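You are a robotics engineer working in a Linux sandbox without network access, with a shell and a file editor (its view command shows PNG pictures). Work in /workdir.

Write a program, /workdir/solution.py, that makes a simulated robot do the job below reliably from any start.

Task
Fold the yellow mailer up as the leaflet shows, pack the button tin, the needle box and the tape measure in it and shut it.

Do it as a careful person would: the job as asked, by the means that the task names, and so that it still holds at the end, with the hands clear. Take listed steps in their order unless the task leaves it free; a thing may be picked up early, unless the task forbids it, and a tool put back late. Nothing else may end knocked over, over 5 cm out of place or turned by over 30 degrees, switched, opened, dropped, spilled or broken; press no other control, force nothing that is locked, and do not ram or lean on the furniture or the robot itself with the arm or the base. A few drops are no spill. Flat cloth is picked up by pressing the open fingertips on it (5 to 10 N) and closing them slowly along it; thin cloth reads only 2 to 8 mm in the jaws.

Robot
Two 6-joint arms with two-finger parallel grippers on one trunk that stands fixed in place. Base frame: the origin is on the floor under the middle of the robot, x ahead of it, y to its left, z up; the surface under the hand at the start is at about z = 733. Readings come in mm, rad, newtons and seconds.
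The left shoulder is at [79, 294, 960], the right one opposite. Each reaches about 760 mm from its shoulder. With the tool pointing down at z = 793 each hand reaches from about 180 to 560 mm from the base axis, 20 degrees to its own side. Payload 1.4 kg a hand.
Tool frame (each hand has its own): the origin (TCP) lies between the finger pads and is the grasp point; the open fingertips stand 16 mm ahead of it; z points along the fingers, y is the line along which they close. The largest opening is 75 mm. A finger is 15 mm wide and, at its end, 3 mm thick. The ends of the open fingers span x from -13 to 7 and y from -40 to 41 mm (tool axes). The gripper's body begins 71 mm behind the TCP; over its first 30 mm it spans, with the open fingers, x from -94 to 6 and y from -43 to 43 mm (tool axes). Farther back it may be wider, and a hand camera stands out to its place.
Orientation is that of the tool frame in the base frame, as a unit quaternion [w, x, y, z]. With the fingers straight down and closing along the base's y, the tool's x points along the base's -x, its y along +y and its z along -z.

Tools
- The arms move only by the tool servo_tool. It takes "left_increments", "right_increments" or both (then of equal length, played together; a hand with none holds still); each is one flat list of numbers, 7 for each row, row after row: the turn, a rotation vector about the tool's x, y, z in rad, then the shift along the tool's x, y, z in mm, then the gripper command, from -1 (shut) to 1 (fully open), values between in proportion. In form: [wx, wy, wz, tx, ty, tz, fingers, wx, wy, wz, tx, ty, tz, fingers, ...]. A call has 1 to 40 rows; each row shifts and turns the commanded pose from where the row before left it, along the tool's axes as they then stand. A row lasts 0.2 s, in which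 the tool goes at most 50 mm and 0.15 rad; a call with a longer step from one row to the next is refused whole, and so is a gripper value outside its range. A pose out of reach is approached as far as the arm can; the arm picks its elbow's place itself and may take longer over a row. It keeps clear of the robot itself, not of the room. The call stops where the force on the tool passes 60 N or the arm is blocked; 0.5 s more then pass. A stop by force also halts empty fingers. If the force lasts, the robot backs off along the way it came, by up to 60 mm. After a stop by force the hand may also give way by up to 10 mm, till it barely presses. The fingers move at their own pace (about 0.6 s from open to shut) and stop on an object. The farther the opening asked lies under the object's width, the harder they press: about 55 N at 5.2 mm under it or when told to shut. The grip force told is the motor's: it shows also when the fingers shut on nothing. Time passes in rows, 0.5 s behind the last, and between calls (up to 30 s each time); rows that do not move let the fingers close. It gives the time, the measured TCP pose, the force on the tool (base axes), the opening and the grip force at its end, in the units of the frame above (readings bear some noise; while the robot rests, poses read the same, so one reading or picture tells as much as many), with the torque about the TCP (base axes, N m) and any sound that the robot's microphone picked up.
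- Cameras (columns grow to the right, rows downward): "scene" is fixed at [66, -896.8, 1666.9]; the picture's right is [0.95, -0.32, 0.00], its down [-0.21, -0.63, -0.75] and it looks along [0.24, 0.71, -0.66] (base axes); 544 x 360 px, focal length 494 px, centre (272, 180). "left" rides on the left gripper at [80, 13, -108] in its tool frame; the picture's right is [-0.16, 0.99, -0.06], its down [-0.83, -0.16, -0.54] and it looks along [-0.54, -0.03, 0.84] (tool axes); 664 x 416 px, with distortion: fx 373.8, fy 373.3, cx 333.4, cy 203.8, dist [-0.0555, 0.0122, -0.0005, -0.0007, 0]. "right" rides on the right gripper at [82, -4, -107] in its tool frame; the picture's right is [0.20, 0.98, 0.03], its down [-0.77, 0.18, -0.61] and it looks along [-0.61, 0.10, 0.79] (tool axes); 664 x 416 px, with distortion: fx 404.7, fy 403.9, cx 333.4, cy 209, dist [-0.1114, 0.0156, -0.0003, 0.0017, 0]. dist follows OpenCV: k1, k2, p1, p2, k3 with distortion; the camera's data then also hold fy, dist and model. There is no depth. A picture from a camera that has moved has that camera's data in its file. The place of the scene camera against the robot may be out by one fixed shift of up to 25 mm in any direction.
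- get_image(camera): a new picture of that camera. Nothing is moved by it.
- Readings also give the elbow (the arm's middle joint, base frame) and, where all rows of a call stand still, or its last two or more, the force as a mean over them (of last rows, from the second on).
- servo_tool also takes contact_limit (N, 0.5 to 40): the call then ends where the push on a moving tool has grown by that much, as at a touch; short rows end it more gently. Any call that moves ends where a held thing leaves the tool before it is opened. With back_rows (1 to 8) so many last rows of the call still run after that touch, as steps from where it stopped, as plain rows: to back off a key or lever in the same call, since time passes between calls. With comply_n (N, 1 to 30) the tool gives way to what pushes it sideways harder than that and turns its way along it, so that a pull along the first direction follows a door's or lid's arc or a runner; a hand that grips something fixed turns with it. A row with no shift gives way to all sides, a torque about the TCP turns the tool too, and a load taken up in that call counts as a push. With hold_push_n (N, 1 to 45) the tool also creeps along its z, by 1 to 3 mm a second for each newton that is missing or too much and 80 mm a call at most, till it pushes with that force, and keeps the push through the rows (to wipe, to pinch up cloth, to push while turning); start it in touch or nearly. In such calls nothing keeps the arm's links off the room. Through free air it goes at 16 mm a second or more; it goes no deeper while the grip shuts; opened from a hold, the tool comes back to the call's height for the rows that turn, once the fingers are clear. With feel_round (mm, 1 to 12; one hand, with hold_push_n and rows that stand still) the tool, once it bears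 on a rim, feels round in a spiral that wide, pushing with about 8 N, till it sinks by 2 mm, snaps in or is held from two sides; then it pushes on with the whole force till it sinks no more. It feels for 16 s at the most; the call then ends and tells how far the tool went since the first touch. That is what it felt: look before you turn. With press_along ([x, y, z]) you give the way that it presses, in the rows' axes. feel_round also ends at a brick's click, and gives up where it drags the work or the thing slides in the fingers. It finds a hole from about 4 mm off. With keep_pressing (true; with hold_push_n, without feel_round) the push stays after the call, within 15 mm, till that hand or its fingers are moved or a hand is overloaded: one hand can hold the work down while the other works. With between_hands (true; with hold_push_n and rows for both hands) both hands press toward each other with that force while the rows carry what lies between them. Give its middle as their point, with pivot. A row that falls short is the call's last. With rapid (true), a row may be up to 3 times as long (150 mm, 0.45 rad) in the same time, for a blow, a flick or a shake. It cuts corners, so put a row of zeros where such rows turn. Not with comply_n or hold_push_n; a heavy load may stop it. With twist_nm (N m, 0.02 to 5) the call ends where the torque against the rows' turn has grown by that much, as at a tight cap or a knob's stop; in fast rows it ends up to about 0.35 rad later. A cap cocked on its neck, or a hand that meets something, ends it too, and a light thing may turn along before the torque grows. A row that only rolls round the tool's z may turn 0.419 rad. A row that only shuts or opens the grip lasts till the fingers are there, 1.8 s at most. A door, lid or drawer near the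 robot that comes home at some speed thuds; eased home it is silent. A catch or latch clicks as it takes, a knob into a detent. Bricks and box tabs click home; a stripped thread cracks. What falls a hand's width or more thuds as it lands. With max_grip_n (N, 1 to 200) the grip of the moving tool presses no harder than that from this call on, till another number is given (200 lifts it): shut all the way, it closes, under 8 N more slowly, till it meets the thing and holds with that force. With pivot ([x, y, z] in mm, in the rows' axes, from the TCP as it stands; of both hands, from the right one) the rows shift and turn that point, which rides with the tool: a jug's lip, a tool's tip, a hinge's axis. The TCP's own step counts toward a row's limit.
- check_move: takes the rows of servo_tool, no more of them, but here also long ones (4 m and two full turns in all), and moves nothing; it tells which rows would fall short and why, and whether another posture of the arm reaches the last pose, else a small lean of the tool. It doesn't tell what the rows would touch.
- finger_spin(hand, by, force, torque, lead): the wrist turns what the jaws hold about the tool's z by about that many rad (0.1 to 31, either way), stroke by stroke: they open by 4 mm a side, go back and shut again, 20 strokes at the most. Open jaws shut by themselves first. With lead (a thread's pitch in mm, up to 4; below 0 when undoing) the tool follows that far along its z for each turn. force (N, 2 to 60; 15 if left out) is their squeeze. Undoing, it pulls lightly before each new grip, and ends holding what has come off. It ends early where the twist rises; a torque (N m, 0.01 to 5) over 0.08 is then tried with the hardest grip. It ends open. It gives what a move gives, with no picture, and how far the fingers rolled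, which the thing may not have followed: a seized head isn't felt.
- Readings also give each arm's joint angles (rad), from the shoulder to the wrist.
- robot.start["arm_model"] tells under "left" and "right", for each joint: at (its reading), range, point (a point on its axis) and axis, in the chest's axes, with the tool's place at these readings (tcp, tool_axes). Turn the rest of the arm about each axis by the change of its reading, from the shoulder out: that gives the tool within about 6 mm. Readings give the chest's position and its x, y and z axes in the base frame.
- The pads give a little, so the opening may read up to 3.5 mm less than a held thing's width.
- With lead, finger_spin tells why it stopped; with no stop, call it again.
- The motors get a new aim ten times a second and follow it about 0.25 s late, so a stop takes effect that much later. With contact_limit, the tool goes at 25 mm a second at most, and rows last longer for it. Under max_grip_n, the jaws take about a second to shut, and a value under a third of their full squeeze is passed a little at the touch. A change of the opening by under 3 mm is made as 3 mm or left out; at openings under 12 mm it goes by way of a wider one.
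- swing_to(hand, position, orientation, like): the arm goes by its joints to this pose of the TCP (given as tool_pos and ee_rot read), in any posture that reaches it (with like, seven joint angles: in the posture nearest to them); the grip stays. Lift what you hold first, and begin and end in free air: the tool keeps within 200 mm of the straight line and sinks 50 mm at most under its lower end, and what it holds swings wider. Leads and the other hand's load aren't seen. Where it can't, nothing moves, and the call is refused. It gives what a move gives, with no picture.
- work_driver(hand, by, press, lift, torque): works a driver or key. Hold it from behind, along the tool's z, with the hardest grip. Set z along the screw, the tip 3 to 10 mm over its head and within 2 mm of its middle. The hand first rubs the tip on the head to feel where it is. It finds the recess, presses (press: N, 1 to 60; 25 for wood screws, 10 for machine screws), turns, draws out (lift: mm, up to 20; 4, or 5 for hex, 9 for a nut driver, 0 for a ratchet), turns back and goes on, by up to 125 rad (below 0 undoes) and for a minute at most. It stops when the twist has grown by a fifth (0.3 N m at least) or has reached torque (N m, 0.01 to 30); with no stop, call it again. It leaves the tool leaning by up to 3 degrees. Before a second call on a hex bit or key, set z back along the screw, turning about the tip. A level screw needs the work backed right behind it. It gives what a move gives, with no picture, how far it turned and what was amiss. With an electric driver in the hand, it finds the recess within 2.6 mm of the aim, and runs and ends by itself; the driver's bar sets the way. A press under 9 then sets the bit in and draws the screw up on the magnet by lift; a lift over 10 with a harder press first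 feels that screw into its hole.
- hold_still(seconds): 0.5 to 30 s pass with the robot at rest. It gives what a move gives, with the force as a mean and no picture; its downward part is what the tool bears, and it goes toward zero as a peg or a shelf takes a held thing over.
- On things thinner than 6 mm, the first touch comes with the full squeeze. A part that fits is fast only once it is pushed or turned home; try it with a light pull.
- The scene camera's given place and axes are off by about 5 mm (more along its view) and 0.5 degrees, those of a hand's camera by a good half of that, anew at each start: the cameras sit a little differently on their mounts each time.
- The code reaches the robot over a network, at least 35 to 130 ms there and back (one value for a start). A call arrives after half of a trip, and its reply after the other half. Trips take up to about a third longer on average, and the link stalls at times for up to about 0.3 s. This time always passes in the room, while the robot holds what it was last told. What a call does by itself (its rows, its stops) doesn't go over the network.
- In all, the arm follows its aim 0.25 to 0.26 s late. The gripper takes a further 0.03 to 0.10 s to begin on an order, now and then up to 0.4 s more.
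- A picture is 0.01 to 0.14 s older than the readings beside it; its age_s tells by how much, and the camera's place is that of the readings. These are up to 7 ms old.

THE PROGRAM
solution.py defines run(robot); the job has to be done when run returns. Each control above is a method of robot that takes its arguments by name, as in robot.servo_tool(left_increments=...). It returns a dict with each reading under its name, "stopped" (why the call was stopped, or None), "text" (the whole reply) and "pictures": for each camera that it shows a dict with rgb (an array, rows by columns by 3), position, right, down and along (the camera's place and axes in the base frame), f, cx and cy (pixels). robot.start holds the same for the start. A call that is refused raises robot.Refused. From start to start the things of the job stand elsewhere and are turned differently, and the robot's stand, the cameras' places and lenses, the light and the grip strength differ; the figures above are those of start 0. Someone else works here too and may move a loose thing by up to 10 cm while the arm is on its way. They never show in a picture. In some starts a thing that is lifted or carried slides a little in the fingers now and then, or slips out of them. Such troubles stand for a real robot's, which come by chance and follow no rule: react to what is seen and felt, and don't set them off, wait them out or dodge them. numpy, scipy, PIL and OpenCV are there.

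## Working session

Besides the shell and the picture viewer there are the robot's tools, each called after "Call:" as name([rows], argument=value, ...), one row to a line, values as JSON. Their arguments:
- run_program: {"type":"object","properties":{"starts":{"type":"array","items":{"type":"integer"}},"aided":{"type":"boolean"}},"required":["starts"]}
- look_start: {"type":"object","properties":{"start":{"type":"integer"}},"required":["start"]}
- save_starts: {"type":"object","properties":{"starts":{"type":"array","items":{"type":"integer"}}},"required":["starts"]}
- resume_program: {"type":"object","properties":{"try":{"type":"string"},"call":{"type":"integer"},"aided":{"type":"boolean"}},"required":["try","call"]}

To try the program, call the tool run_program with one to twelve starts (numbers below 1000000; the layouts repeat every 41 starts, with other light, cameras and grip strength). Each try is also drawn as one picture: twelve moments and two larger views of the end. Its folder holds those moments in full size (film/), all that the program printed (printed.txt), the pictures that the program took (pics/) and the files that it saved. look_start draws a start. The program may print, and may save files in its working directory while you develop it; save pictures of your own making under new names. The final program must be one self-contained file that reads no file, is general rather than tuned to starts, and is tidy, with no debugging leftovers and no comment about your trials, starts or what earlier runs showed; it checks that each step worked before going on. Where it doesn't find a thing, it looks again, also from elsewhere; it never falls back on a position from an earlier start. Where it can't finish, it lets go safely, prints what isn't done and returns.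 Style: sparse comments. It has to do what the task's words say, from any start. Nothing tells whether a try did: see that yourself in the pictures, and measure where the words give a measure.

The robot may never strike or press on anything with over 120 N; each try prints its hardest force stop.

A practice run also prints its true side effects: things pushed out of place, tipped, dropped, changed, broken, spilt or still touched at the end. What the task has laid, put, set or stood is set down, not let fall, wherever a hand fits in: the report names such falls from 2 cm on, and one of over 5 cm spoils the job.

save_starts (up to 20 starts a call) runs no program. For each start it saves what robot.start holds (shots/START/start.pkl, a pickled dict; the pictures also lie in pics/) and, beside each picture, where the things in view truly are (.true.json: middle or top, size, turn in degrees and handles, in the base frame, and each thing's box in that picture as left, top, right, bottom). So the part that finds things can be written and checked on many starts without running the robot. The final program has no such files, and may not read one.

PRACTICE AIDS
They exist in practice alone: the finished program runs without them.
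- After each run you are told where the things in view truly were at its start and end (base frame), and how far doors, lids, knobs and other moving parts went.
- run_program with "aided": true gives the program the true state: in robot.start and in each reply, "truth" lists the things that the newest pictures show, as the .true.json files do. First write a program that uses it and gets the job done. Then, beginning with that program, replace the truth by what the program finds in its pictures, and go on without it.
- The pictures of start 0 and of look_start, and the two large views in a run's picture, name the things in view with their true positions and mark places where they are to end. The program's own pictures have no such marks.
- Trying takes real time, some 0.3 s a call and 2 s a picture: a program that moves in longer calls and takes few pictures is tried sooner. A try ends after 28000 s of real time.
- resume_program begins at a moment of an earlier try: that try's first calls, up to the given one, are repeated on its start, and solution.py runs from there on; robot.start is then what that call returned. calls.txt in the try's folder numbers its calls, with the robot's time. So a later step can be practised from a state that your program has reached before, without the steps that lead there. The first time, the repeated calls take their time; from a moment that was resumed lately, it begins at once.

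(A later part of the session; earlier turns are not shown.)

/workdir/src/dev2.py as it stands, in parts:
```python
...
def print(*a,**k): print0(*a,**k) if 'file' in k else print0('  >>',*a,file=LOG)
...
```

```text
truly, parts that move: yellow mailer right front ear turns from 90 (shut) to 0 (open) degrees: -0 at the start, -28.3 to 153.9 on the way, 89.5 at the end; yellow mailer front wall turns from 90 (shut) to 0 (open) degrees: 0 at the start, 0 to 146.9 on the way, 89.4 at the end; yellow mailer left inner wall turns from 90 (shut) to 0 (open) degrees: 0 at the start, 0 to 108.9 on the way, 86.7 at the end; yellow mailer left wall top turns from 90 (shut) to 0 (open) degrees: 0 at the start, 0 to 99.4 on the way, 92.6 at the end; yellow mailer right outer wall turns from 90 (shut) to 0 (open) degrees: -0 at the start, -0 to 90.5 on the way, 89.5 at the end; yellow mailer right wall top turns from 90 (shut) to 0 (open) degrees: 0 at the start, 0 to 99.8 on the way, 92.7 at the end; yellow mailer left outer wall turns from 90 (shut) to 0 (open) degrees: -0 at the start, -0 to 90.5 on the way, 89.5 at the end; yellow mailer right inner wall turns from 90 (shut) to 0 (open) degrees: 0 at the start, 0 to 106.2 on the way, 86.5 at the end
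the mailer is folded, packed and shut

start 51: the program ran to its end; ended at 1489 s after 944 calls; force stops 0; side effects: none; picture: runs/137_start51/film.png
truly, at the start (base frame, mm): yellow mailer middle [466.0, -28.0, 731.0], turned -158.0 degrees; button tin middle [292.0, 313.0, 742.0], turned -30.0 degrees; yellow mailer inside top [467.0, -31.0, 733.0], turned -158.0 degrees; needle box middle [324.0, -347.0, 740.0], turned 170.0 degrees; tape measure middle [477.0, 232.0, 738.0], turned 135.0 degrees; yellow mailer right wall top middle [320.0, -86.0, 731.0], turned to 0.0 degrees (shut 90.0, open 0.0); yellow mailer right inner wall middle [292.0, -97.0, 731.0], turned to 0.0 degrees (shut 90.0, open 0.0); yellow mailer right outer wall middle [348.0, -74.0, 731.0], turned to -0.0 degrees (shut 90.0, open 0.0); yellow mailer right back ear middle [385.0, -152.0, 731.0], turned to 0.0 degrees (shut 90.0, open 0.0); yellow mailer right front ear middle [322.0, 7.0, 731.0], turned to -0.0 degrees (shut 90.0, open 0.0); yellow mailer front wall middle [434.0, 52.0, 731.0], turned to 0.0 degrees (shut 90.0, open 0.0); yellow mailer right lid wing middle [430.0, -228.0, 731.0], turned to 0.0 degrees (shut 90.0, open 0.0); yellow mailer back wall middle [498.0, -108.0, 731.0], turned to -0.0 degrees (shut 90.0, open 0.0); yellow mailer left front ear middle [547.0, 96.0, 731.0], turned to -0.0 degrees (shut 90.0, open 0.0); yellow mailer lid middle [529.0, -187.0, 731.0], turned to -0.0 degrees (shut 90.0, open 0.0); yellow mailer left outer wall middle [583.0, 19.0, 731.0], turned to -0.0 degrees (shut 90.0, open 0.0)
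truly, at the end (base frame, mm): yellow mailer middle [399.0, -2.0, 731.0], turned -85.0 degrees; yellow mailer left wall top middle [392.0, 93.0, 786.0], turned to 93.1 degrees (shut 90.0, open 0.0); yellow mailer right wall top middle [407.0, -97.0, 786.0], turned to 92.7 degrees (shut 90.0, open 0.0); yellow mailer left outer wall middle [391.0, 96.0, 759.0], turned to 89.5 degrees (shut 90.0, open 0.0); yellow mailer left lid wing middle [392.0, 85.0, 764.0], turned to 88.9 degrees (shut 90.0, open 0.0); yellow mailer left inner wall middle [392.0, 89.0, 759.0], turned to 86.2 degrees (shut 90.0, open 0.0); yellow mailer right outer wall middle [407.0, -100.0, 759.0], turned to 89.5 degrees (shut 90.0, open 0.0); yellow mailer right lid wing middle [406.0, -89.0, 764.0], turned to 88.9 degrees (shut 90.0, open 0.0); yellow mailer right inner wall middle [407.0, -93.0, 759.0], turned to 86.6 degrees (shut 90.0, open 0.0); yellow mailer lid middle [400.0, -2.0, 784.0], turned to 91.3 degrees (shut 90.0, open 0.0); yellow mailer front wall middle [340.0, -7.0, 758.0], turned to 89.3 degrees (shut 90.0, open 0.0); yellow mailer back wall middle [457.0, 3.0, 759.0], turned to 91.0 degrees (shut 90.0, open 0.0)
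truly, parts that move: yellow mailer right wall top turns from 90 (shut) to 0 (open) degrees: 0 at the start, 0 to 99.7 on the way, 92.7 at the end; yellow mailer right inner wall turns from 90 (shut) to 0 (open) degrees: 0 at the start, 0 to 109.9 on the way, 86.6 at the end; yellow mailer right outer wall turns from 90 (shut) to 0 (open) degrees: -0 at the start, -0 to 90.6 on the way, 89.5 at the end; yellow mailer right back ear turns from 90 (shut) to 0 (open) degrees: 0 at the start, 0 to 148.8 on the way, 89.5 at the end; yellow mailer right front ear turns from 90 (shut) to 0 (open) degrees: -0 at the start, -27.9 to 154.8 on the way, 89.5 at the end; yellow mailer front wall turns from 90 (shut) to 0 (open) degrees: 0 at the start, 0 to 146.8 on the way, 89.3 at the end; yellow mailer right lid wing turns from 90 (shut) to 0 (open) degrees: 0 at the start, 0 to 147.3 on the way, 88.9 at the end; yellow mailer back wall turns from 90 (shut) to 0 (open) degrees: -0 at the start, -0 to 91.4 on the way, 91 at the end
the mailer is folded, packed and shut

start 54: the program ran to its end; ended at 1358 s after 872 calls; force stops 0; side effects: none; picture: runs/137_start54/film.png
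truly, at the start (base frame, mm): yellow mailer middle [421.0, -17.0, 739.0], turned -89.0 degrees; button tin middle [678.0, -290.0, 748.0], turned -78.0 degrees; yellow mailer inside top [425.0, -17.0, 740.0], turned -89.0 degrees; needle box middle [534.0, 245.0, 747.0], turned -121.0 degrees; tape measure middle [425.0, 371.0, 747.0], turned 58.0 degrees; yellow mailer left inner wall middle [416.0, 170.0, 739.0], turned to 0.0 degrees (shut 90.0, open 0.0); yellow mailer left front ear middle [333.0, 102.0, 739.0], turned to -0.0 degrees (shut 90.0, open 0.0); yellow mailer left wall top middle [417.0, 140.0, 739.0], turned to 0.0 degrees (shut 90.0, open 0.0); yellow mailer left outer wall middle [418.0, 109.0, 739.0], turned to -0.0 degrees (shut 90.0, open 0.0); yellow mailer front wall middle [335.0, -19.0, 739.0], turned to 0.0 degrees (shut 90.0, open 0.0); yellow mailer right front ear middle [339.0, -140.0, 739.0], turned to -0.0 degrees (shut 90.0, open 0.0); yellow mailer left back ear middle [503.0, 106.0, 739.0], turned to 0.0 degrees (shut 90.0, open 0.0); yellow mailer right outer wall middle [425.0, -143.0, 739.0], turned to -0.0 degrees (shut 90.0, open 0.0); yellow mailer right wall top middle [425.0, -174.0, 739.0], turned to 0.0 degrees (shut 90.0, open 0.0); yellow mailer right inner wall middle [426.0, -204.0, 739.0], turned to 0.0 degrees (shut 90.0, open 0.0); yellow mailer back wall middle [508.0, -15.0, 739.0], turned to -0.0 degrees (shut 90.0, open 0.0)
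truly, at the end (base frame, mm): yellow mailer middle [400.0, -4.0, 739.0], turned -90.0 degrees; yellow mailer right wall top middle [400.0, -100.0, 794.0], turned to 92.0 degrees (shut 90.0, open 0.0); yellow mailer left wall top middle [400.0, 91.0, 794.0], turned to 80.4 degrees (shut 90.0, open 0.0); yellow mailer right outer wall middle [400.0, -103.0, 766.0], turned to 89.5 degrees (shut 90.0, open 0.0); yellow mailer right lid wing middle [400.0, -92.0, 771.0], turned to 88.9 degrees (shut 90.0, open 0.0); yellow mailer left outer wall middle [400.0, 94.0, 766.0], turned to 89.6 degrees (shut 90.0, open 0.0); yellow mailer right inner wall middle [400.0, -96.0, 766.0], turned to 87.3 degrees (shut 90.0, open 0.0); yellow mailer left inner wall middle [400.0, 87.0, 768.0], turned to 98.7 degrees (shut 90.0, open 0.0); yellow mailer lid middle [400.0, -4.0, 791.0], turned to 91.2 degrees (shut 90.0, open 0.0); yellow mailer front wall middle [341.0, -5.0, 766.0], turned to 89.3 degrees (shut 90.0, open 0.0); yellow mailer back wall middle [458.0, -4.0, 766.0], turned to 91.1 degrees (shut 90.0, open 0.0)
truly, parts that move: yellow mailer left inner wall turns from 90 (shut) to 0 (open) degrees: 0 at the start, 0 to 109.8 on the way, 98.7 at the end; yellow mailer left front ear turns from 90 (shut) to 0 (open) degrees: -0 at the start, -27.9 to 163.3 on the way, 89.5 at the end; yellow mailer left wall top turns from 90 (shut) to 0 (open) degrees: 0 at the start, 0 to 99.2 on the way, 80.4 at the end; yellow mailer left outer wall turns from 90 (shut) to 0 (open) degrees: -0 at the start, -0 to 90.5 on the way, 89.6 at the end; yellow mailer front wall turns from 90 (shut) to 0 (open) degrees: 0 at the start, 0 to 146.7 on the way, 89.3 at the end; yellow mailer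 right front ear turns from 90 (shut) to 0 (open) degrees: -0 at the start, -27.9 to 151.3 on the way, 89.5 at the end; yellow mailer left back ear turns from 90 (shut) to 0 (open) degrees: 0 at the start, 0 to 151.3 on the way, 89.5 at the end; yellow mailer right outer wall turns from 90 (shut) to 0 (open) degrees: -0 at the start, -0 to 90.8 on the way, 89.5 at the end
the mailer is folded, packed and shut

start 58: the program ran to its end; ended at 1431 s after 880 calls; force stops 0; side effects: none; picture: runs/137_start58/film.png
truly, at the start (base frame, mm): yellow mailer middle [451.0, 70.0, 723.0], turned -163.0 degrees; button tin middle [537.0, 300.0, 733.0], turned -60.0 degrees; yellow mailer inside top [452.0, 66.0, 725.0], turned -163.0 degrees; needle box middle [421.0, -296.0, 731.0], turned -134.0 degrees; tape measure middle [348.0, 229.0, 732.0], turned -120.0 degrees; yellow mailer right back ear middle [359.0, -46.0, 723.0], turned to 0.0 degrees (shut 90.0, open 0.0); yellow mailer right lid wing middle [398.0, -127.0, 723.0], turned to 0.0 degrees (shut 90.0, open 0.0); yellow mailer right inner wall middle [272.0, 16.0, 723.0], turned to -0.0 degrees (shut 90.0, open 0.0); yellow mailer right wall top middle [301.0, 25.0, 723.0], turned to -0.0 degrees (shut 90.0, open 0.0); yellow mailer right outer wall middle [330.0, 34.0, 723.0], turned to -0.0 degrees (shut 90.0, open 0.0); yellow mailer back wall middle [476.0, -13.0, 723.0], turned to -0.0 degrees (shut 90.0, open 0.0); yellow mailer lid middle [500.0, -95.0, 723.0], turned to -0.0 degrees (shut 90.0, open 0.0); yellow mailer tuck flap middle [523.0, -173.0, 723.0], turned to -0.0 degrees (shut 90.0, open 0.0); yellow mailer right front ear middle [311.0, 117.0, 723.0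], turned to -0.0 degrees (shut 90.0, open 0.0); yellow mailer front wall middle [426.0, 152.0, 723.0], turned to 0.0 degrees (shut 90.0, open 0.0); yellow mailer left lid wing middle [603.0, -66.0, 723.0], turned to 0.0 degrees (shut 90.0, open 0.0)
truly, at the end (base frame, mm): yellow mailer middle [376.0, 4.0, 723.0], turned -85.0 degrees; yellow mailer left wall top middle [368.0, 99.0, 778.0], turned to 92.6 degrees (shut 90.0, open 0.0); yellow mailer right wall top middle [384.0, -91.0, 778.0], turned to 92.7 degrees (shut 90.0, open 0.0); yellow mailer left outer wall middle [368.0, 102.0, 751.0], turned to 89.5 degrees (shut 90.0, open 0.0); yellow mailer right outer wall middle [385.0, -94.0, 751.0], turned to 89.5 degrees (shut 90.0, open 0.0); yellow mailer left inner wall middle [368.0, 95.0, 751.0], turned to 86.6 degrees (shut 90.0, open 0.0); yellow mailer right lid wing middle [384.0, -83.0, 756.0], turned to 88.9 degrees (shut 90.0, open 0.0); yellow mailer right inner wall middle [384.0, -87.0, 751.0], turned to 86.5 degrees (shut 90.0, open 0.0); yellow mailer lid middle [377.0, 4.0, 776.0], turned to 91.3 degrees (shut 90.0, open 0.0); yellow mailer front wall middle [317.0, -1.0, 751.0], turned to 89.4 degrees (shut 90.0, open 0.0); yellow mailer tuck flap middle [320.0, -1.0, 750.0], turned to 88.2 degrees (shut 90.0, open 0.0); yellow mailer back wall middle [434.0, 9.0, 751.0], turned to 91.0 degrees (shut 90.0, open 0.0)
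truly, parts that move: yellow mailer right back ear turns from 90 (shut) to 0 (open) degrees: 0 at the start, 0 to 152.1 on the way, 89.5 at the end; yellow mailer right lid wing turns from 90 (shut) to 0 (open) degrees: 0 at the start, 0 to 149 on the way, 88.9 at the end; yellow mailer right inner wall turns from 90 (shut) to 0 (open) degrees: -0 at the start, -0 to 108.5 on the way, 86.5 at the end; yellow mailer right wall top turns from 90 (shut) to 0 (open) degrees: -0 at the start, -0 to 99.4 on the way, 92.7 at the end; yellow mailer right outer wall turns from 90 (shut) to 0 (open) degrees: -0 at the start, -0 to 90.5 on the way, 89.5 at the end; yellow mailer back wall turns from 90 (shut) to 0 (open) degrees: -0 at the start, -0 to 91.4 on the way, 91 at the end; yellow mailer lid turns from 90 (shut) to 0 (open) degrees: -0 at the start, -2.6 to 91.3 on the way, 91.3 at the end; yellow mailer tuck flap turns from 90 (shut) to 0 (open) degrees: -0 at the start, -0.2 to 109.4 on the way, 88.2 at the end
the mailer is folded, packed and shut

start 60: the program ran to its end; ended at 1471 s after 949 calls; force stops 0; side effects: none; picture: runs/137_start60/film.png
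truly, at the start (base frame, mm): yellow mailer middle [435.0, -45.0, 732.0], turned -179.0 degrees; button tin middle [308.0, 271.0, 743.0], turned 62.0 degrees; yellow mailer inside top [435.0, -49.0, 734.0], turned -179.0 degrees; needle box middle [463.0, 243.0, 741.0], turned -2.0 degrees; tape measure middle [334.0, -390.0, 740.0], turned -166.0 degrees; yellow mailer right front ear middle [312.0, 38.0, 732.0], turned to -0.0 degrees (shut 90.0, open 0.0); yellow mailer front wall middle [433.0, 41.0, 732.0], turned to 0.0 degrees (shut 90.0, open 0.0); yellow mailer right back ear middle [316.0, -133.0, 732.0], turned to 0.0 degrees (shut 90.0, open 0.0); yellow mailer right lid wing middle [331.0, -220.0, 732.0], turned to 0.0 degrees (shut 90.0, open 0.0); yellow mailer right wall top middle [278.0, -48.0, 732.0], turned to 0.0 degrees (shut 90.0, open 0.0); yellow mailer right outer wall middle [309.0, -48.0, 732.0], turned to -0.0 degrees (shut 90.0, open 0.0); yellow mailer right inner wall middle [248.0, -49.0, 732.0], turned to 0.0 degrees (shut 90.0, open 0.0); yellow mailer back wall middle [436.0, -132.0, 732.0], turned to -0.0 degrees (shut 90.0, open 0.0); yellow mailer left front ear middle [554.0, 42.0, 732.0], turned to -0.0 degrees (shut 90.0, open 0.0); yellow mailer lid middle [438.0, -217.0, 732.0], turned to -0.0 degrees (shut 90.0, open 0.0); yellow mailer tuck flap middle [440.0, -298.0, 732.0], turned to -0.0 degrees (shut 90.0, open 0.0)
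truly, at the end (base frame, mm): yellow mailer middle [378.0, 6.0, 732.0], turned -88.0 degrees; yellow mailer right wall top middle [381.0, -90.0, 787.0], turned to 92.4 degrees (shut 90.0, open 0.0); yellow mailer left wall top middle [376.0, 101.0, 788.0], turned to 82.8 degrees (shut 90.0, open 0.0); yellow mailer right outer wall middle [381.0, -93.0, 760.0], turned to 89.5 degrees (shut 90.0, open 0.0); yellow mailer left outer wall middle [376.0, 104.0, 760.0], turned to 89.5 degrees (shut 90.0, open 0.0); yellow mailer right lid wing middle [381.0, -82.0, 765.0], turned to 88.9 degrees (shut 90.0, open 0.0); yellow mailer left inner wall middle [376.0, 97.0, 761.0], turned to 96.4 degrees (shut 90.0, open 0.0); yellow mailer right inner wall middle [381.0, -86.0, 760.0], turned to 86.9 degrees (shut 90.0, open 0.0); yellow mailer lid middle [379.0, 6.0, 785.0], turned to 91.4 degrees (shut 90.0, open 0.0); yellow mailer front wall middle [319.0, 4.0, 759.0], turned to 89.4 degrees (shut 90.0, open 0.0); yellow mailer tuck flap middle [322.0, 4.0, 758.0], turned to 88.1 degrees (shut 90.0, open 0.0); yellow mailer back wall middle [437.0, 7.0, 760.0], turned to 90.9 degrees (shut 90.0, open 0.0); leaflet middle [725.0, -195.0, 863.0], turned -107.0 degrees
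truly, parts that move: yellow mailer right front ear turns from 90 (shut) to 0 (open) degrees: -0 at the start, -28.5 to 159.4 on the way, 89.5 at the end; yellow mailer front wall turns from 90 (shut) to 0 (open) degrees: 0 at the start, 0 to 147 on the way, 89.4 at the end; yellow mailer right back ear turns from 90 (shut) to 0 (open) degrees: 0 at the start, 0 to 153.1 on the way, 89.5 at the end; yellow mailer right lid wing turns from 90 (shut) to 0 (open) degrees: 0 at the start, 0 to 151.6 on the way, 88.9 at the end; yellow mailer right wall top turns from 90 (shut) to 0 (open) degrees: 0 at the start, 0 to 99.2 on the way, 92.4 at the end; yellow mailer right outer wall turns from 90 (shut) to 0 (open) degrees: -0 at the start, -0 to 90.6 on the way, 89.5 at the end; yellow mailer right inner wall turns from 90 (shut) to 0 (open) degrees: 0 at the start, 0 to 108.7 on the way, 86.9 at the end; yellow mailer back wall turns from 90 (shut) to 0 (open) degrees: -0 at the start, -0 to 91.4 on the way, 90.9 at the end
the mailer is folded, packed and shut

start 62: the program ran to its end; ended at 1373 s after 894 calls; force stops 0; side effects: none; picture: runs/137_start62/film.png
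truly, at the start (base frame, mm): yellow mailer middle [409.0, -96.0, 726.0], turned -41.0 degrees; button tin middle [439.0, 193.0, 736.0], turned -41.0 degrees; yellow mailer inside top [412.0, -92.0, 727.0], turned -41.0 degrees; needle box middle [265.0, 166.0, 735.0], turned 98.0 degrees; tape measure middle [465.0, -392.0, 734.0], turned 166.0 degrees; yellow mailer left back ear middle [374.0, 48.0, 726.0], turned to 0.0 degrees (shut 90.0, open 0.0); yellow mailer left inner wall middle [268.0, 27.0, 726.0], turned to 0.0 degrees (shut 90.0, open 0.0); yellow mailer left wall top middle [291.0, 7.0, 726.0], turned to 0.0 degrees (shut 90.0, open 0.0); yellow mailer left outer wall middle [314.0, -13.0, 726.0], turned to -0.0 degrees (shut 90.0, open 0.0); yellow mailer left lid wing middle [442.0, 105.0, 726.0], turned to 0.0 degrees (shut 90.0, open 0.0); yellow mailer front wall middle [353.0, -161.0, 726.0], turned to 0.0 degrees (shut 90.0, open 0.0); yellow mailer right front ear middle [445.0, -239.0, 726.0], turned to -0.0 degrees (shut 90.0, open 0.0); yellow mailer left front ear middle [262.0, -81.0, 726.0], turned to -0.0 degrees (shut 90.0, open 0.0); yellow mailer back wall middle [466.0, -30.0, 726.0], turned to -0.0 degrees (shut 90.0, open 0.0); yellow mailer lid middle [522.0, 34.0, 726.0], turned to -0.0 degrees (shut 90.0, open 0.0); yellow mailer right outer wall middle [505.0, -178.0, 726.0], turned to -0.0 degrees (shut 90.0, open 0.0)
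truly, at the end (base frame, mm): yellow mailer middle [401.0, 3.0, 726.0], turned -86.0 degrees; yellow mailer left wall top middle [394.0, 98.0, 781.0], turned to 93.5 degrees (shut 90.0, open 0.0); yellow mailer right wall top middle [408.0, -92.0, 781.0], turned to 92.2 degrees (shut 90.0, open 0.0); yellow mailer left outer wall middle [394.0, 101.0, 754.0], turned to 89.5 degrees (shut 90.0, open 0.0); yellow mailer left lid wing middle [395.0, 90.0, 758.0], turned to 88.9 degrees (shut 90.0, open 0.0); yellow mailer right outer wall middle [408.0, -95.0, 754.0], turned to 89.5 degrees (shut 90.0, open 0.0); yellow mailer left inner wall middle [395.0, 94.0, 753.0], turned to 85.7 degrees (shut 90.0, open 0.0); yellow mailer right lid wing middle [407.0, -84.0, 758.0], turned to 88.9 degrees (shut 90.0, open 0.0); yellow mailer right inner wall middle [408.0, -88.0, 754.0], turned to 87.1 degrees (shut 90.0, open 0.0); yellow mailer lid middle [401.0, 3.0, 778.0], turned to 91.0 degrees (shut 90.0, open 0.0); yellow mailer front wall middle [342.0, -1.0, 753.0], turned to 89.1 degrees (shut 90.0, open 0.0); yellow mailer tuck flap middle [345.0, -1.0, 752.0], turned to 88.5 degrees (shut 90.0, open 0.0); yellow mailer back wall middle [459.0, 7.0, 753.0], turned to 91.3 degrees (shut 90.0, open 0.0); leaflet middle [714.0, -291.0, 857.0], turned -97.0 degrees
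truly, parts that move: yellow mailer left back ear turns from 90 (shut) to 0 (open) degrees: 0 at the start, 0 to 155.6 on the way, 89.5 at the end; yellow mailer left inner wall turns from 90 (shut) to 0 (open) degrees: 0 at the start, 0 to 102.5 on the way, 85.7 at the end; yellow mailer left wall top turns from 90 (shut) to 0 (open) degrees: 0 at the start, 0 to 99.9 on the way, 93.5 at the end; yellow mailer left outer wall turns from 90 (shut) to 0 (open) degrees: -0 at the start, -0 to 90.5 on the way, 89.5 at the end; yellow mailer left lid wing turns from 90 (shut) to 0 (open) degrees: 0 at the start, -0.3 to 150.2 on the way, 88.9 at the end; yellow mailer front wall turns from 90 (shut) to 0 (open) degrees: 0 at the start, 0 to 147.4 on the way, 89.1 at the end; yellow mailer right front ear turns from 90 (shut) to 0 (open) degrees: -0 at the start, -30.6 to 155.3 on the way, 89.5 at the end; yellow mailer left front ear turns from 90 (shut) to 0 (open) degrees: -0 at the start, -30.6 to 153.2 on the way, 89.5 at the end
the mailer is folded, packed and shut

start 68: the program ran to its end; ended at 1485 s after 920 calls; force stops 0; side effects: none; picture: runs/137_start68/film.png
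truly, at the start (base frame, mm): yellow mailer middle [291.0, -103.0, 736.0], turned -62.0 degrees; button tin middle [499.0, -263.0, 746.0], turned -15.0 degrees; yellow mailer inside top [294.0, -101.0, 737.0], turned -62.0 degrees; needle box middle [460.0, 247.0, 744.0], turned -91.0 degrees; tape measure middle [238.0, 278.0, 744.0], turned -82.0 degrees; yellow mailer right outer wall middle [351.0, -214.0, 736.0], turned to -0.0 degrees (shut 90.0, open 0.0); yellow mailer right back ear middle [423.0, -168.0, 736.0], turned to 0.0 degrees (shut 90.0, open 0.0); yellow mailer left back ear middle [308.0, 44.0, 736.0], turned to 0.0 degrees (shut 90.0, open 0.0); yellow mailer right wall top middle [366.0, -241.0, 736.0], turned to 0.0 degrees (shut 90.0, open 0.0); yellow mailer left lid wing middle [392.0, 74.0, 736.0], turned to 0.0 degrees (shut 90.0, open 0.0); yellow mailer right inner wall middle [380.0, -267.0, 736.0], turned to 0.0 degrees (shut 90.0, open 0.0); yellow mailer back wall middle [367.0, -61.0, 736.0], turned to -0.0 degrees (shut 90.0, open 0.0); yellow mailer left wall top middle [216.0, 35.0, 736.0], turned to 0.0 degrees (shut 90.0, open 0.0); yellow mailer left inner wall middle [202.0, 62.0, 736.0], turned to 0.0 degrees (shut 90.0, open 0.0); yellow mailer right front ear middle [274.0, -250.0, 736.0], turned to -0.0 degrees (shut 90.0, open 0.0); yellow mailer left outer wall middle [231.0, 8.0, 736.0], turned to -0.0 degrees (shut 90.0, open 0.0)
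truly, at the end (base frame, mm): yellow mailer middle [374.0, 12.0, 736.0], turned -87.0 degrees; yellow mailer right wall top middle [380.0, -83.0, 791.0], turned to 93.0 degrees (shut 90.0, open 0.0); yellow mailer left wall top middle [369.0, 107.0, 791.0], turned to 92.7 degrees (shut 90.0, open 0.0); yellow mailer right outer wall middle [380.0, -86.0, 764.0], turned to 89.5 degrees (shut 90.0, open 0.0); yellow mailer right lid wing middle [379.0, -75.0, 768.0], turned to 88.9 degrees (shut 90.0, open 0.0); yellow mailer left outer wall middle [369.0, 110.0, 764.0], turned to 89.5 degrees (shut 90.0, open 0.0); yellow mailer right inner wall middle [379.0, -79.0, 764.0], turned to 86.2 degrees (shut 90.0, open 0.0); yellow mailer left lid wing middle [369.0, 99.0, 768.0], turned to 88.9 degrees (shut 90.0, open 0.0); yellow mailer left inner wall middle [369.0, 103.0, 764.0], turned to 86.6 degrees (shut 90.0, open 0.0); yellow mailer lid middle [375.0, 12.0, 789.0], turned to 91.0 degrees (shut 90.0, open 0.0); yellow mailer front wall middle [315.0, 9.0, 763.0], turned to 89.1 degrees (shut 90.0, open 0.0); yellow mailer tuck flap middle [318.0, 9.0, 762.0], turned to 88.5 degrees (shut 90.0, open 0.0); yellow mailer back wall middle [433.0, 15.0, 764.0], turned to 91.3 degrees (shut 90.0, open 0.0); leaflet middle [715.0, -96.0, 867.0], turned -100.0 degrees
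truly, parts that move: yellow mailer right outer wall turns from 90 (shut) to 0 (open) degrees: -0 at the start, -0 to 90.5 on the way, 89.5 at the end; yellow mailer right back ear turns from 90 (shut) to 0 (open) degrees: 0 at the start, 0 to 146.9 on the way, 89.5 at the end; yellow mailer left back ear turns from 90 (shut) to 0 (open) degrees: 0 at the start, 0 to 153 on the way, 89.5 at the end; yellow mailer right wall top turns from 90 (shut) to 0 (open) degrees: 0 at the start, 0 to 99.3 on the way, 93 at the end; yellow mailer left lid wing turns from 90 (shut) to 0 (open) degrees: 0 at the start, 0 to 149 on the way, 88.9 at the end; yellow mailer right inner wall turns from 90 (shut) to 0 (open) degrees: 0 at the start, 0 to 108.2 on the way, 86.2 at the end; yellow mailer back wall turns from 90 (shut) to 0 (open) degrees: -0 at the start, -0 to 91.4 on the way, 91.3 at the end; yellow mailer left wall top turns from 90 (shut) to 0 (open) degrees: 0 at the start, 0 to 99.6 on the way, 92.7 at the end
the mailer is folded, packed and shut

start 71: the program ran to its end; ended at 1443 s after 943 calls; force stops 0; side effects: none; picture: runs/137_start71/film.png
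truly, at the start (base frame, mm): yellow mailer middle [315.0, -256.0, 722.0], turned -30.0 degrees; button tin middle [236.0, -499.0, 733.0], turned -155.0 degrees; yellow mailer inside top [317.0, -252.0, 723.0], turned -30.0 degrees; needle box middle [351.0, 75.0, 730.0], turned 158.0 degrees; tape measure middle [580.0, 183.0, 730.0], turned -157.0 degrees; yellow mailer left lid wing middle [308.0, -53.0, 722.0], turned to 0.0 degrees (shut 90.0, open 0.0); yellow mailer left back ear middle [252.0, -122.0, 722.0], turned to 0.0 degrees (shut 90.0, open 0.0); yellow mailer front wall middle [272.0, -331.0, 722.0], turned to 0.0 degrees (shut 90.0, open 0.0); yellow mailer lid middle [400.0, -107.0, 722.0], turned to -0.0 degrees (shut 90.0, open 0.0); yellow mailer tuck flap middle [441.0, -37.0, 722.0], turned to -0.0 degrees (shut 90.0, open 0.0); yellow mailer left outer wall middle [205.0, -193.0, 722.0], turned to -0.0 degrees (shut 90.0, open 0.0); yellow mailer left front ear middle [167.0, -269.0, 722.0], turned to -0.0 degrees (shut 90.0, open 0.0); yellow mailer back wall middle [358.0, -181.0, 722.0], turned to -0.0 degrees (shut 90.0, open 0.0); yellow mailer left wall top middle [179.0, -178.0, 722.0], turned to -0.0 degrees (shut 90.0, open 0.0); yellow mailer left inner wall middle [152.0, -162.0, 722.0], turned to -0.0 degrees (shut 90.0, open 0.0); yellow mailer right outer wall middle [424.0, -319.0, 722.0], turned to -0.0 degrees (shut 90.0, open 0.0)
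truly, at the end (base frame, mm): yellow mailer middle [402.0, 16.0, 722.0], turned -84.0 degrees; yellow mailer left wall top middle [393.0, 110.0, 777.0], turned to 92.6 degrees (shut 90.0, open 0.0); yellow mailer right wall top middle [412.0, -79.0, 777.0], turned to 92.5 degrees (shut 90.0, open 0.0); yellow mailer left outer wall middle [392.0, 114.0, 749.0], turned to 89.5 degrees (shut 90.0, open 0.0); yellow mailer right outer wall middle [413.0, -82.0, 749.0], turned to 89.5 degrees (shut 90.0, open 0.0); yellow mailer left lid wing middle [393.0, 102.0, 754.0], turned to 88.9 degrees (shut 90.0, open 0.0); yellow mailer right lid wing middle [411.0, -71.0, 754.0], turned to 90.6 degrees (shut 90.0, open 0.0); yellow mailer left inner wall middle [393.0, 106.0, 749.0], turned to 86.6 degrees (shut 90.0, open 0.0); yellow mailer right inner wall middle [412.0, -75.0, 749.0], turned to 86.8 degrees (shut 90.0, open 0.0); yellow mailer lid middle [403.0, 16.0, 774.0], turned to 91.3 degrees (shut 90.0, open 0.0); yellow mailer front wall middle [343.0, 9.0, 749.0], turned to 89.4 degrees (shut 90.0, open 0.0); yellow mailer tuck flap middle [347.0, 10.0, 748.0], turned to 88.2 degrees (shut 90.0, open 0.0); yellow mailer back wall middle [461.0, 22.0, 749.0], turned to 91.0 degrees (shut 90.0, open 0.0); leaflet middle [755.0, -118.0, 853.0], turned -88.0 degrees
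truly, parts that move: yellow mailer left lid wing turns from 90 (shut) to 0 (open) degrees: 0 at the start, -0.6 to 150.9 on the way, 88.9 at the end; yellow mailer left back ear turns from 90 (shut) to 0 (open) degrees: 0 at the start, 0 to 149.5 on the way, 89.5 at the end; yellow mailer front wall turns from 90 (shut) to 0 (open) degrees: 0 at the start, 0 to 146.7 on the way, 89.4 at the end; yellow mailer lid turns from 90 (shut) to 0 (open) degrees: -0 at the start, -3.5 to 91.3 on the way, 91.3 at the end; yellow mailer tuck flap turns from 90 (shut) to 0 (open) degrees: -0 at the start, -0.3 to 113.1 on the way, 88.2 at the end; yellow mailer left outer wall turns from 90 (shut) to 0 (open) degrees: -0 at the start, -0 to 90.5 on the way, 89.5 at the end; yellow mailer left front ear turns from 90 (shut) to 0 (open) degrees: -0 at the start, -27.9 to 148.7 on the way, 89.5 at the end; yellow mailer back wall turns from 90 (shut) to 0 (open) degrees: -0 at the start, -0 to 91.4 on the way, 91 at the end
the mailer is folded, packed and shut

start 73: the program ran to its end; ended at 1420 s after 902 calls; force stops 0; side effects: none; picture: runs/137_start73/film.png
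truly, at the start (base frame, mm): yellow mailer middle [379.0, 66.0, 732.0], turned -67.0 degrees; button tin middle [255.0, 355.0, 743.0], turned 88.0 degrees; yellow mailer inside top [383.0, 67.0, 734.0], turned -67.0 degrees; needle box middle [473.0, 353.0, 741.0], turned -134.0 degrees; tape measure middle [527.0, -237.0, 740.0], turned 64.0 degrees; yellow mailer front wall middle [300.0, 32.0, 732.0], turned to 0.0 degrees (shut 90.0, open 0.0); yellow mailer left inner wall middle [307.0, 238.0, 732.0], turned to 0.0 degrees (shut 90.0, open 0.0); yellow mailer left wall top middle [319.0, 211.0, 732.0], turned to 0.0 degrees (shut 90.0, open 0.0); yellow mailer right front ear middle [348.0, -79.0, 732.0], turned to -0.0 degrees (shut 90.0, open 0.0); yellow mailer left outer wall middle [331.0, 182.0, 732.0], turned to -0.0 degrees (shut 90.0, open 0.0); yellow mailer left back ear middle [411.0, 210.0, 732.0], turned to 0.0 degrees (shut 90.0, open 0.0); yellow mailer left front ear middle [254.0, 144.0, 732.0], turned to -0.0 degrees (shut 90.0, open 0.0); yellow mailer right outer wall middle [428.0, -50.0, 732.0], turned to -0.0 degrees (shut 90.0, open 0.0); yellow mailer right wall top middle [440.0, -79.0, 732.0], turned to 0.0 degrees (shut 90.0, open 0.0); yellow mailer right inner wall middle [452.0, -107.0, 732.0], turned to 0.0 degrees (shut 90.0, open 0.0); yellow mailer left lid wing middle [497.0, 232.0, 732.0], turned to 0.0 degrees (shut 90.0, open 0.0)
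truly, at the end (base frame, mm): yellow mailer middle [397.0, 7.0, 732.0], turned -87.0 degrees; yellow mailer left wall top middle [391.0, 102.0, 787.0], turned to 93.0 degrees (shut 90.0, open 0.0); yellow mailer right wall top middle [403.0, -88.0, 787.0], turned to 93.0 degrees (shut 90.0, open 0.0); yellow mailer left outer wall middle [391.0, 105.0, 760.0], turned to 89.5 degrees (shut 90.0, open 0.0); yellow mailer right outer wall middle [403.0, -91.0, 760.0], turned to 89.5 degrees (shut 90.0, open 0.0); yellow mailer right lid wing middle [402.0, -80.0, 765.0], turned to 88.9 degrees (shut 90.0, open 0.0); yellow mailer left inner wall middle [391.0, 98.0, 760.0], turned to 86.2 degrees (shut 90.0, open 0.0); yellow mailer right inner wall middle [403.0, -84.0, 760.0], turned to 86.2 degrees (shut 90.0, open 0.0); yellow mailer lid middle [398.0, 7.0, 785.0], turned to 91.2 degrees (shut 90.0, open 0.0); yellow mailer front wall middle [338.0, 4.0, 760.0], turned to 89.3 degrees (shut 90.0, open 0.0); yellow mailer tuck flap middle [341.0, 4.0, 759.0], turned to 88.4 degrees (shut 90.0, open 0.0); yellow mailer back wall middle [455.0, 11.0, 760.0], turned to 91.2 degrees (shut 90.0, open 0.0)
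truly, parts that move: yellow mailer front wall turns from 90 (shut) to 0 (open) degrees: 0 at the start, 0 to 147.3 on the way, 89.3 at the end; yellow mailer left inner wall turns from 90 (shut) to 0 (open) degrees: 0 at the start, 0 to 99.4 on the way, 86.2 at the end; yellow mailer left wall top turns from 90 (shut) to 0 (open) degrees: 0 at the start, 0 to 99.4 on the way, 93 at the end; yellow mailer right front ear turns from 90 (shut) to 0 (open) degrees: -0 at the start, -30 to 151.5 on the way, 89.5 at the end; yellow mailer left outer wall turns from 90 (shut) to 0 (open) degrees: -0 at the start, -0 to 90.5 on the way, 89.5 at the end; yellow mailer left back ear turns from 90 (shut) to 0 (open) degrees: 0 at the start, 0 to 151.5 on the way, 89.5 at the end; yellow mailer left front ear turns from 90 (shut) to 0 (open) degrees: -0 at the start, -30 to 157.9 on the way, 89.5 at the end; yellow mailer right outer wall turns from 90 (shut) to 0 (open) degrees: -0 at the start, -0 to 90.5 on the way, 89.5 at the end
the mailer is folded, packed and shut

start 78: the program ran to its end; ended at 1484 s after 970 calls; force stops 0; side effects: none; picture: runs/137_start78/film.png
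truly, at the start (base frame, mm): yellow mailer middle [350.0, -85.0, 741.0], turned -92.0 degrees; button tin middle [355.0, 258.0, 751.0], turned 73.0 degrees; yellow mailer inside top [354.0, -86.0, 742.0], turned -92.0 degrees; needle box middle [380.0, -393.0, 750.0], turned -5.0 degrees; tape measure middle [513.0, 229.0, 748.0], turned -30.0 degrees; yellow mailer left inner wall middle [356.0, 102.0, 741.0], turned to 0.0 degrees (shut 90.0, open 0.0); yellow mailer left wall top middle [355.0, 71.0, 741.0], turned to 0.0 degrees (shut 90.0, open 0.0); yellow mailer right outer wall middle [346.0, -211.0, 741.0], turned to -0.0 degrees (shut 90.0, open 0.0); yellow mailer left outer wall middle [354.0, 41.0, 741.0], turned to -0.0 degrees (shut 90.0, open 0.0); yellow mailer right back ear middle [431.0, -209.0, 741.0], turned to 0.0 degrees (shut 90.0, open 0.0); yellow mailer right wall top middle [345.0, -242.0, 741.0], turned to 0.0 degrees (shut 90.0, open 0.0); yellow mailer left front ear middle [268.0, 38.0, 741.0], turned to -0.0 degrees (shut 90.0, open 0.0); yellow mailer back wall middle [436.0, -88.0, 741.0], turned to -0.0 degrees (shut 90.0, open 0.0); yellow mailer right front ear middle [261.0, -203.0, 741.0], turned to -0.0 degrees (shut 90.0, open 0.0); yellow mailer right inner wall middle [344.0, -272.0, 741.0], turned to 0.0 degrees (shut 90.0, open 0.0); yellow mailer front wall middle [264.0, -83.0, 741.0], turned to 0.0 degrees (shut 90.0, open 0.0)
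truly, at the end (base frame, mm): yellow mailer middle [403.0, -4.0, 741.0], turned -89.0 degrees; yellow mailer left wall top middle [401.0, 91.0, 796.0], turned to 93.8 degrees (shut 90.0, open 0.0); yellow mailer right wall top middle [404.0, -99.0, 796.0], turned to 88.1 degrees (shut 90.0, open 0.0); yellow mailer left outer wall middle [401.0, 95.0, 769.0], turned to 89.5 degrees (shut 90.0, open 0.0); yellow mailer left inner wall middle [401.0, 88.0, 768.0], turned to 85.4 degrees (shut 90.0, open 0.0); yellow mailer right outer wall middle [404.0, -102.0, 769.0], turned to 89.5 degrees (shut 90.0, open 0.0); yellow mailer right lid wing middle [404.0, -91.0, 773.0], turned to 90.8 degrees (shut 90.0, open 0.0); yellow mailer right inner wall middle [404.0, -95.0, 769.0], turned to 91.2 degrees (shut 90.0, open 0.0); yellow mailer lid middle [403.0, -4.0, 793.0], turned to 91.1 degrees (shut 90.0, open 0.0); yellow mailer front wall middle [343.0, -5.0, 768.0], turned to 89.2 degrees (shut 90.0, open 0.0); yellow mailer tuck flap middle [346.0, -5.0, 767.0], turned to 88.5 degrees (shut 90.0, open 0.0); yellow mailer back wall middle [461.0, -3.0, 768.0], turned to 91.2 degrees (shut 90.0, open 0.0); leaflet middle [738.0, -145.0, 872.0], turned -90.0 degrees
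truly, parts that move: yellow mailer left inner wall turns from 90 (shut) to 0 (open) degrees: 0 at the start, 0 to 109.9 on the way, 85.4 at the end; yellow mailer left wall top turns from 90 (shut) to 0 (open) degrees: 0 at the start, 0 to 99.7 on the way, 93.8 at the end; yellow mailer right outer wall turns from 90 (shut) to 0 (open) degrees: -0 at the start, -0 to 90.5 on the way, 89.5 at the end; yellow mailer left outer wall turns from 90 (shut) to 0 (open) degrees: -0 at the start, -0 to 90.5 on the way, 89.5 at the end; yellow mailer right back ear turns from 90 (shut) to 0 (open) degrees: 0 at the start, 0 to 149.7 on the way, 89.5 at the end; yellow mailer right wall top turns from 90 (shut) to 0 (open) degrees: 0 at the start, 0 to 99.3 on the way, 88.1 at the end; yellow mailer left front ear turns from 90 (shut) to 0 (open) degrees: -0 at the start, -27.9 to 145.6 on the way, 89.5 at the end; yellow mailer back wall turns from 90 (shut) to 0 (open) degrees: -0 at the start, -0 to 91.4 on the way, 91.2 at the end
the mailer is folded, packed and shut
```

View /workdir/runs/137_start54/film.png

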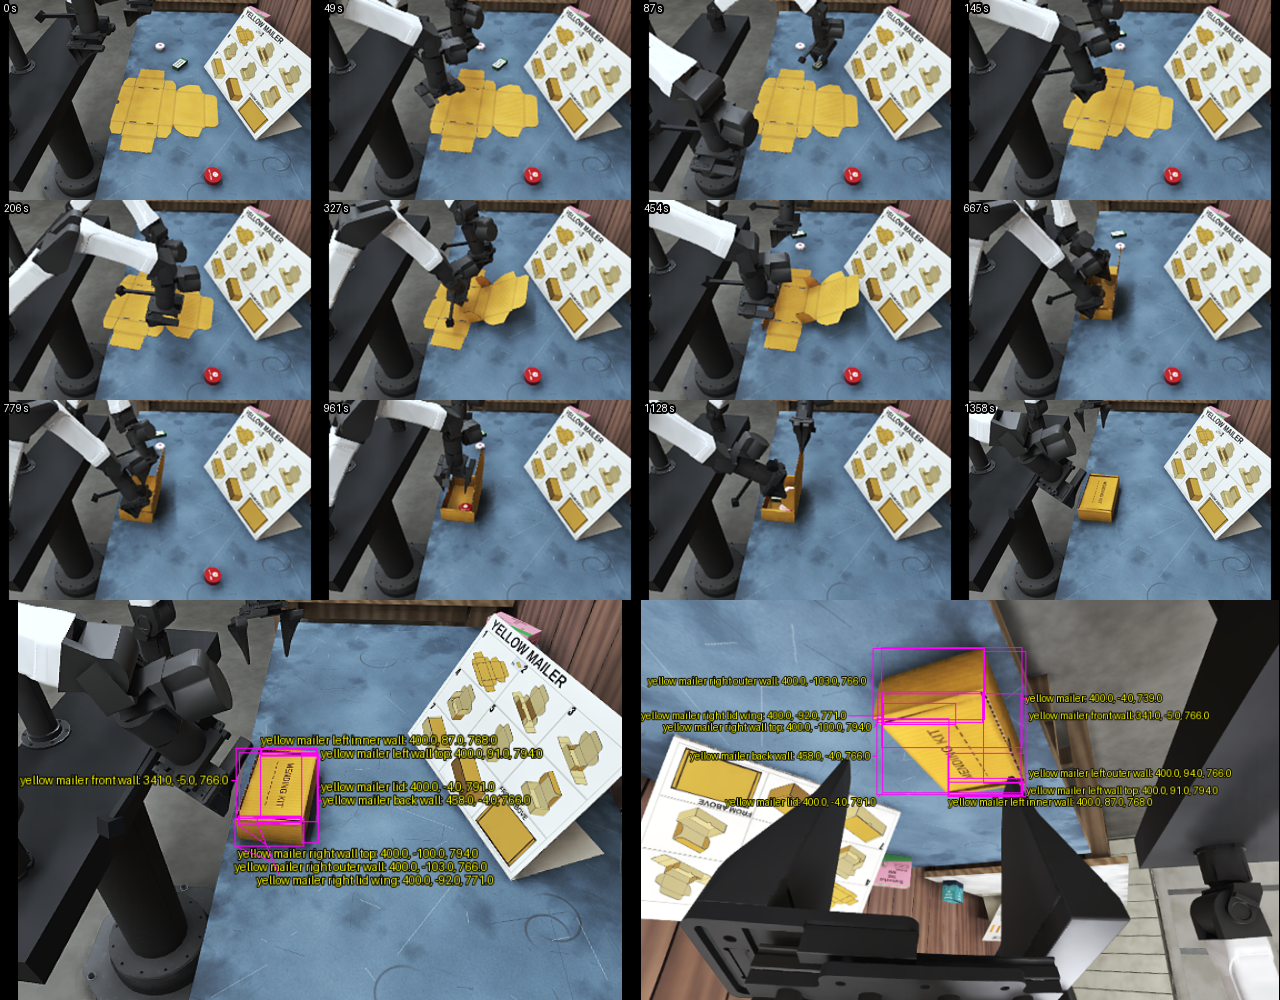

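```bash
cd /workdir; ls runs/137_start54 ; for s in 44 54 60 47 50; do echo "== $s"; python3 - <<E
L=[l.split() for l in open('runs/137_start$s/calls.txt')]
print(' '.join('%s'%l[0] for l in L if l[-1]=='get_image' and 480<int(l[0])<720))
E
done; grep -h -E " fold_side [0-9].*(Lt|Rt)=(7|8|9)" runs/136_start*/log.txt | sed -E 's/box.*(err[^ ]*)/\1/' | cut -c1-150
```

```text
calls.txt
film
film.png
pics
printed.txt
solution.py
== 44
484 486 497 503 504 509 519 567 569 580 588 589 593 597 618 619 622 625 626 630 634 664 665 668 671 672 676 680 701 702 705 708 709 712 713
== 54
525 527 537 545 546 551 555 575 579 580 584 588 610 611 614 617 618 622 626 665 666 669 672 673 677 681 702 703 706 709 710 713 714
== 60
485 487 498 506 507 519 520 525 535 571 573 584 592 593 597 601 622 623 626 629 630 634 638 680 681 684 687 688 692 696 718 719
== 47
498 500 511 513 524 532 533 543 544 549 559 605 607 616 618 629 637 638 642 646 667 668 671 674 675 679 683
== 50
484 492 493 498 508 556 558 569 577 578 582 586 607 608 611 614 615 619 623 656 657 660 663 664 668 672 691 692 695 698 699 702 703
 565  883s fold_side 391 0.86: b=90 Ro=~88 Rt=80~91 Ri=~90 LbE=87 err(1,5,0) l e(3,2,2) P(0,0,-16) g2
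 578  903s fold_side 392 0.83: Ro=~88 Rt=93~95 Ri=~94 err(2,3,0) l e(2,2,1) P(0,0,-16) g2
 650 1022s fold_side 285 0.75: Lo=90~82 Lt=80~75 Li=~76 LfE=90 err(1,-1,0) r e(-1,3,0) P(0,0,-16) g9
 663 1041s fold_side 292 0.75: Lo=90~78 Lt=94~75 Li=~78 err(2,-1,0) r e(-1,3,0) P(0,0,-16) g9
 432  688s fold_side 350 0.75: Ro=~79 Rt=81~88 Ri=~88 RfE=90 err(0,3,0) r e(-2,2,6) P(0,0,0) g75 l e(-3,-3,-4) P(0,0,-16) g2
 445  707s fold_side 349 0.75: Ro=~79 Rt=93~89 Ri=~89 err(1,2,-1) l e(-3,-3,-4) P(0,0,-16) g2
 498  792s fold_side 307 0.81: Lo=~85 Lt=80~82 Li=~70 err(0,-2,-1) r e(1,2,0) P(0,0,-16) g9 l e(-2,5,7) P(0,0,0) g75
 511  811s fold_side 341 0.78: Lo=~79 Lt=94~90 Li=~90 err(1,-2,0) r e(1,2,0) P(0,0,-16) g9
 540  810s fold_side 353 0.87: Ro=~88 Rt=81~81 Ri=~83 err(1,3,0) r e(1,1,8) P(0,0,0) g75 l e(-2,2,-2) P(0,0,-16) g2
 553  828s fold_side 359 0.89: Ro=~88 Rt=94~92 Ri=~91 err(2,3,0) l e(-2,2,-2) P(0,0,-16) g2
 619  931s fold_side 318 0.80: Lo=~88 Lt=80~89 Li=~80 LfE=90 err(0,-2,0) r e(-1,2,-1) P(0,0,-16) g9 l e(0,4,6) P(0,0,0) g75
 632  949s fold_side 320 0.76: Lo=~79 Lt=94~86 Li=~89 err(3,-1,0) r e(-1,2,-1) P(0,0,-16) g9
 540  859s fold_side 370 0.78: Ro=~79 Rt=81~87 Ri=~87 err(0,4,0) l e(0,-1,-2) P(0,0,-16) g2
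 552  877s fold_side 369 0.79: Ro=~79 Rt=94~87 Ri=~87 err(2,2,0) l e(-1,-1,-2) P(0,0,-16) g2
 616  978s fold_side 315 0.80: Lo=~85 Lt=81~67 Li=~83 err(-1,-2,0) r e(-1,1,3) P(0,0,-16) g9 l e(-1,6,6) P(0,0,0) g75
 629  996s fold_side 345 0.84: Lo=~88 Lt=94~91 Li=~85 err(0,-3,0) r e(-1,1,3) P(0,0,-16) g9
 577  848s fold_side 355 0.78: Ro=~89 Rt=80~91 Ri=~68 err(-1,4,1) tilt3 l e(-1,-16,-11) P(0,0,-16) g2
 590  866s fold_side 353 0.83: Ro=~88 Rt=90~90 Ri=~90 RfE=90 err(1,3,0) tilt3 l e(-2,-17,-12) P(0,0,-16) g2
 665  985s fold_side 330 0.75: b=89 Lo=~79 Lt=82~91 Li=~90 LfE=90 err(0,-3,0) r e(-2,2,2) P(0,0,-16) g9
 678 1003s fold_side 314 0.76: Lo=~79 Lt=94~87 Li=~87 err(2,-1,1) r e(-2,2,2) P(0,0,-16) g9
 525  790s fold_side 373 0.77: Ro=~79 Rt=80~90 Ri=~90 RfE=90 LbE=88 err(0,3,0) r e(0,3,7) P(0,0,0) g75 l e(1,3,1) P(0,0,-16) g2
 535  807s fold_side 378 0.86: Ro=~88 Rt=94~91 Ri=~89 err(2,2,0) l e(0,3,1) P(0,0,-16) g2
 548  825s fold_side 378 0.86: Ro=~88 Rt=94~91 Ri=~90 err(1,1,0) l e(0,3,0) P(0,0,-16) g2
 603  910s fold_side 262 0.74: Lo=~87 Lt=80~78 Li=~84 LfE=90 err(-1,-2,0) r e(-4,3,0) P(0,0,-16) g9 l e(0,5,6) P(0,0,0) g75
 616  929s fold_side 273 0.78: Lo=~87 Lt=94~80 Li=~85 err(1,-2,0) r e(-4,3,0) P(0,0,-16) g9
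 494  739s fold_side 385 0.89: Ro=~88 Rt=80~91 Ri=~88 RfE=90 err(0,3,0) r e(0,3,7) P(0,0,0) g75 l e(1,0,-1) P(0,0,-16) g2
 507  757s fold_side 383 0.88: Ro=~88 Rt=93~91 Ri=~90 err(2,2,0) l e(1,0,-1) P(0,0,-16) g2
 520  775s fold_side 395 0.87: Ro=~88 Rt=93~96 Ri=~93 err(2,3,0) l e(1,0,-1) P(0,0,-16) g2
 591  887s fold_side 345 0.78: Lo=~79 Lt=79~85 Li=~90 LfE=90 err(2,-4,0) r e(0,6,1) P(0,0,-16) g9 l e(2,4,6) P(0,0,0) g75
 604  906s fold_side 334 0.83: Lo=~88 Lt=94~91 Li=~78 err(3,-2,0) r e(0,6,1) P(0,0,-16) g9
 617  924s fold_side 290 0.84: Lo=~83 Lt=94~80 Li=~88 err(3,-3,0) r e(0,6,1) P(0,0,-16) g9
 585  890s fold_side 382 0.77: Ro=~79 Rt=80~89 Ri=~89 RfE=90 err(1,3,0) r e(0,3,7) P(0,0,0) g75 l e(-3,6,0) P(0,0,-16) g2
 598  909s fold_side 376 0.78: Ro=~79 Rt=93~88 Ri=~88 err(1,1,0) l e(-3,5,0) P(0,0,-16) g2
 681 1045s fold_side 338 0.76: Lo=~80 Lt=80~91 Li=~90 err(-1,-3,-1) r e(-2,3,3) P(0,0,-16) g9 l e(0,4,7) P(0,0,0) g75
 694 1063s fold_side 348 0.86: Lo=~88 Lt=93~92 Li=~90 err(1,-3,0) r e(-2,3,3) P(0,0,-16) g9
 487  761s fold_side 398 0.88: Ro=~89 Rt=76~85 Ri=~83 RfE=90 err(1,2,0) l e(2,4,2) P(0,0,-16) g2
 500  780s fold_side 394 0.87: Ro=~88 Rt=94~92 Ri=~90 err(3,1,0) l e(2,4,2) P(0,0,-16) g2
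 513  799s fold_side 391 0.87: Ro=~88 Rt=94~92 Ri=~90 err(1,1,0) l e(2,4,2) P(0,0,-16) g2
 594  937s fold_side 347 0.80: Lo=~80 Lt=80~90 Li=~90 err(0,-3,0) r e(-2,4,-1) P(0,0,-16) g9
 607  956s fold_side 362 0.90: Lo=~88 Lt=93~91 Li=~90 err(1,-2,0) r e(-2,4,-1) P(0,0,-16) g9
 552  837s fold_side 395 0.89: Ro=~88 Rt=80~91 Ri=~90 err(-1,4,1) l e(-1,2,0) P(0,0,-16) g2
 565  857s fold_side 395 0.90: b=90 Ro=~88 Rt=93~90 Ri=~89 err(1,2,0) l e(-2,1,0) P(0,0,-16) g2
 578  875s fold_side 392 0.89: Ro=~88 Rt=93~91 Ri=~90 err(1,2,0) l e(-2,1,0) P(0,0,-16) g2
 631  960s fold_side 322 0.78: Lo=90~88 Lt=80~88 Li=~80 err(1,-4,0) r e(-1,3,1) P(0,0,-16) g9 l e(1,3,7) P(0,0,0) g75
 644  979s fold_side 324 0.80: Lo=90~87 Lt=94~83 Li=~88 err(2,-3,0) r e(-1,3,1) P(0,0,-16) g9
 566  859s fold_side 366 0.76: Ro=~79 Rt=80~87 Ri=~87 err(1,4,0) l e(1,1,0) P(0,0,-16) g2
 579  878s fold_side 372 0.78: Ro=~79 Rt=94~87 Ri=~87 err(2,2,0) l e(1,1,0) P(0,0,-16) g2
 662 1016s fold_side 348 0.77: Lo=90~79 Lt=79~89 Li=~89 LfE=90 err(0,-2,0) r e(-2,3,0) P(0,0,-16) g9 l e(1,3,7) P(0,0,0) g75
 674 1035s fold_side 330 0.75: Lo=90~79 Lt=93~90 Li=~89 err(1,-1,1) r e(-2,3,0) P(0,0,-16) g9
 687 1053s fold_side 335 0.76: Lo=90~79 Lt=93~90 Li=~90 err(1,-1,0) r e(-2,3,0) P(0,0,-16) g9
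```

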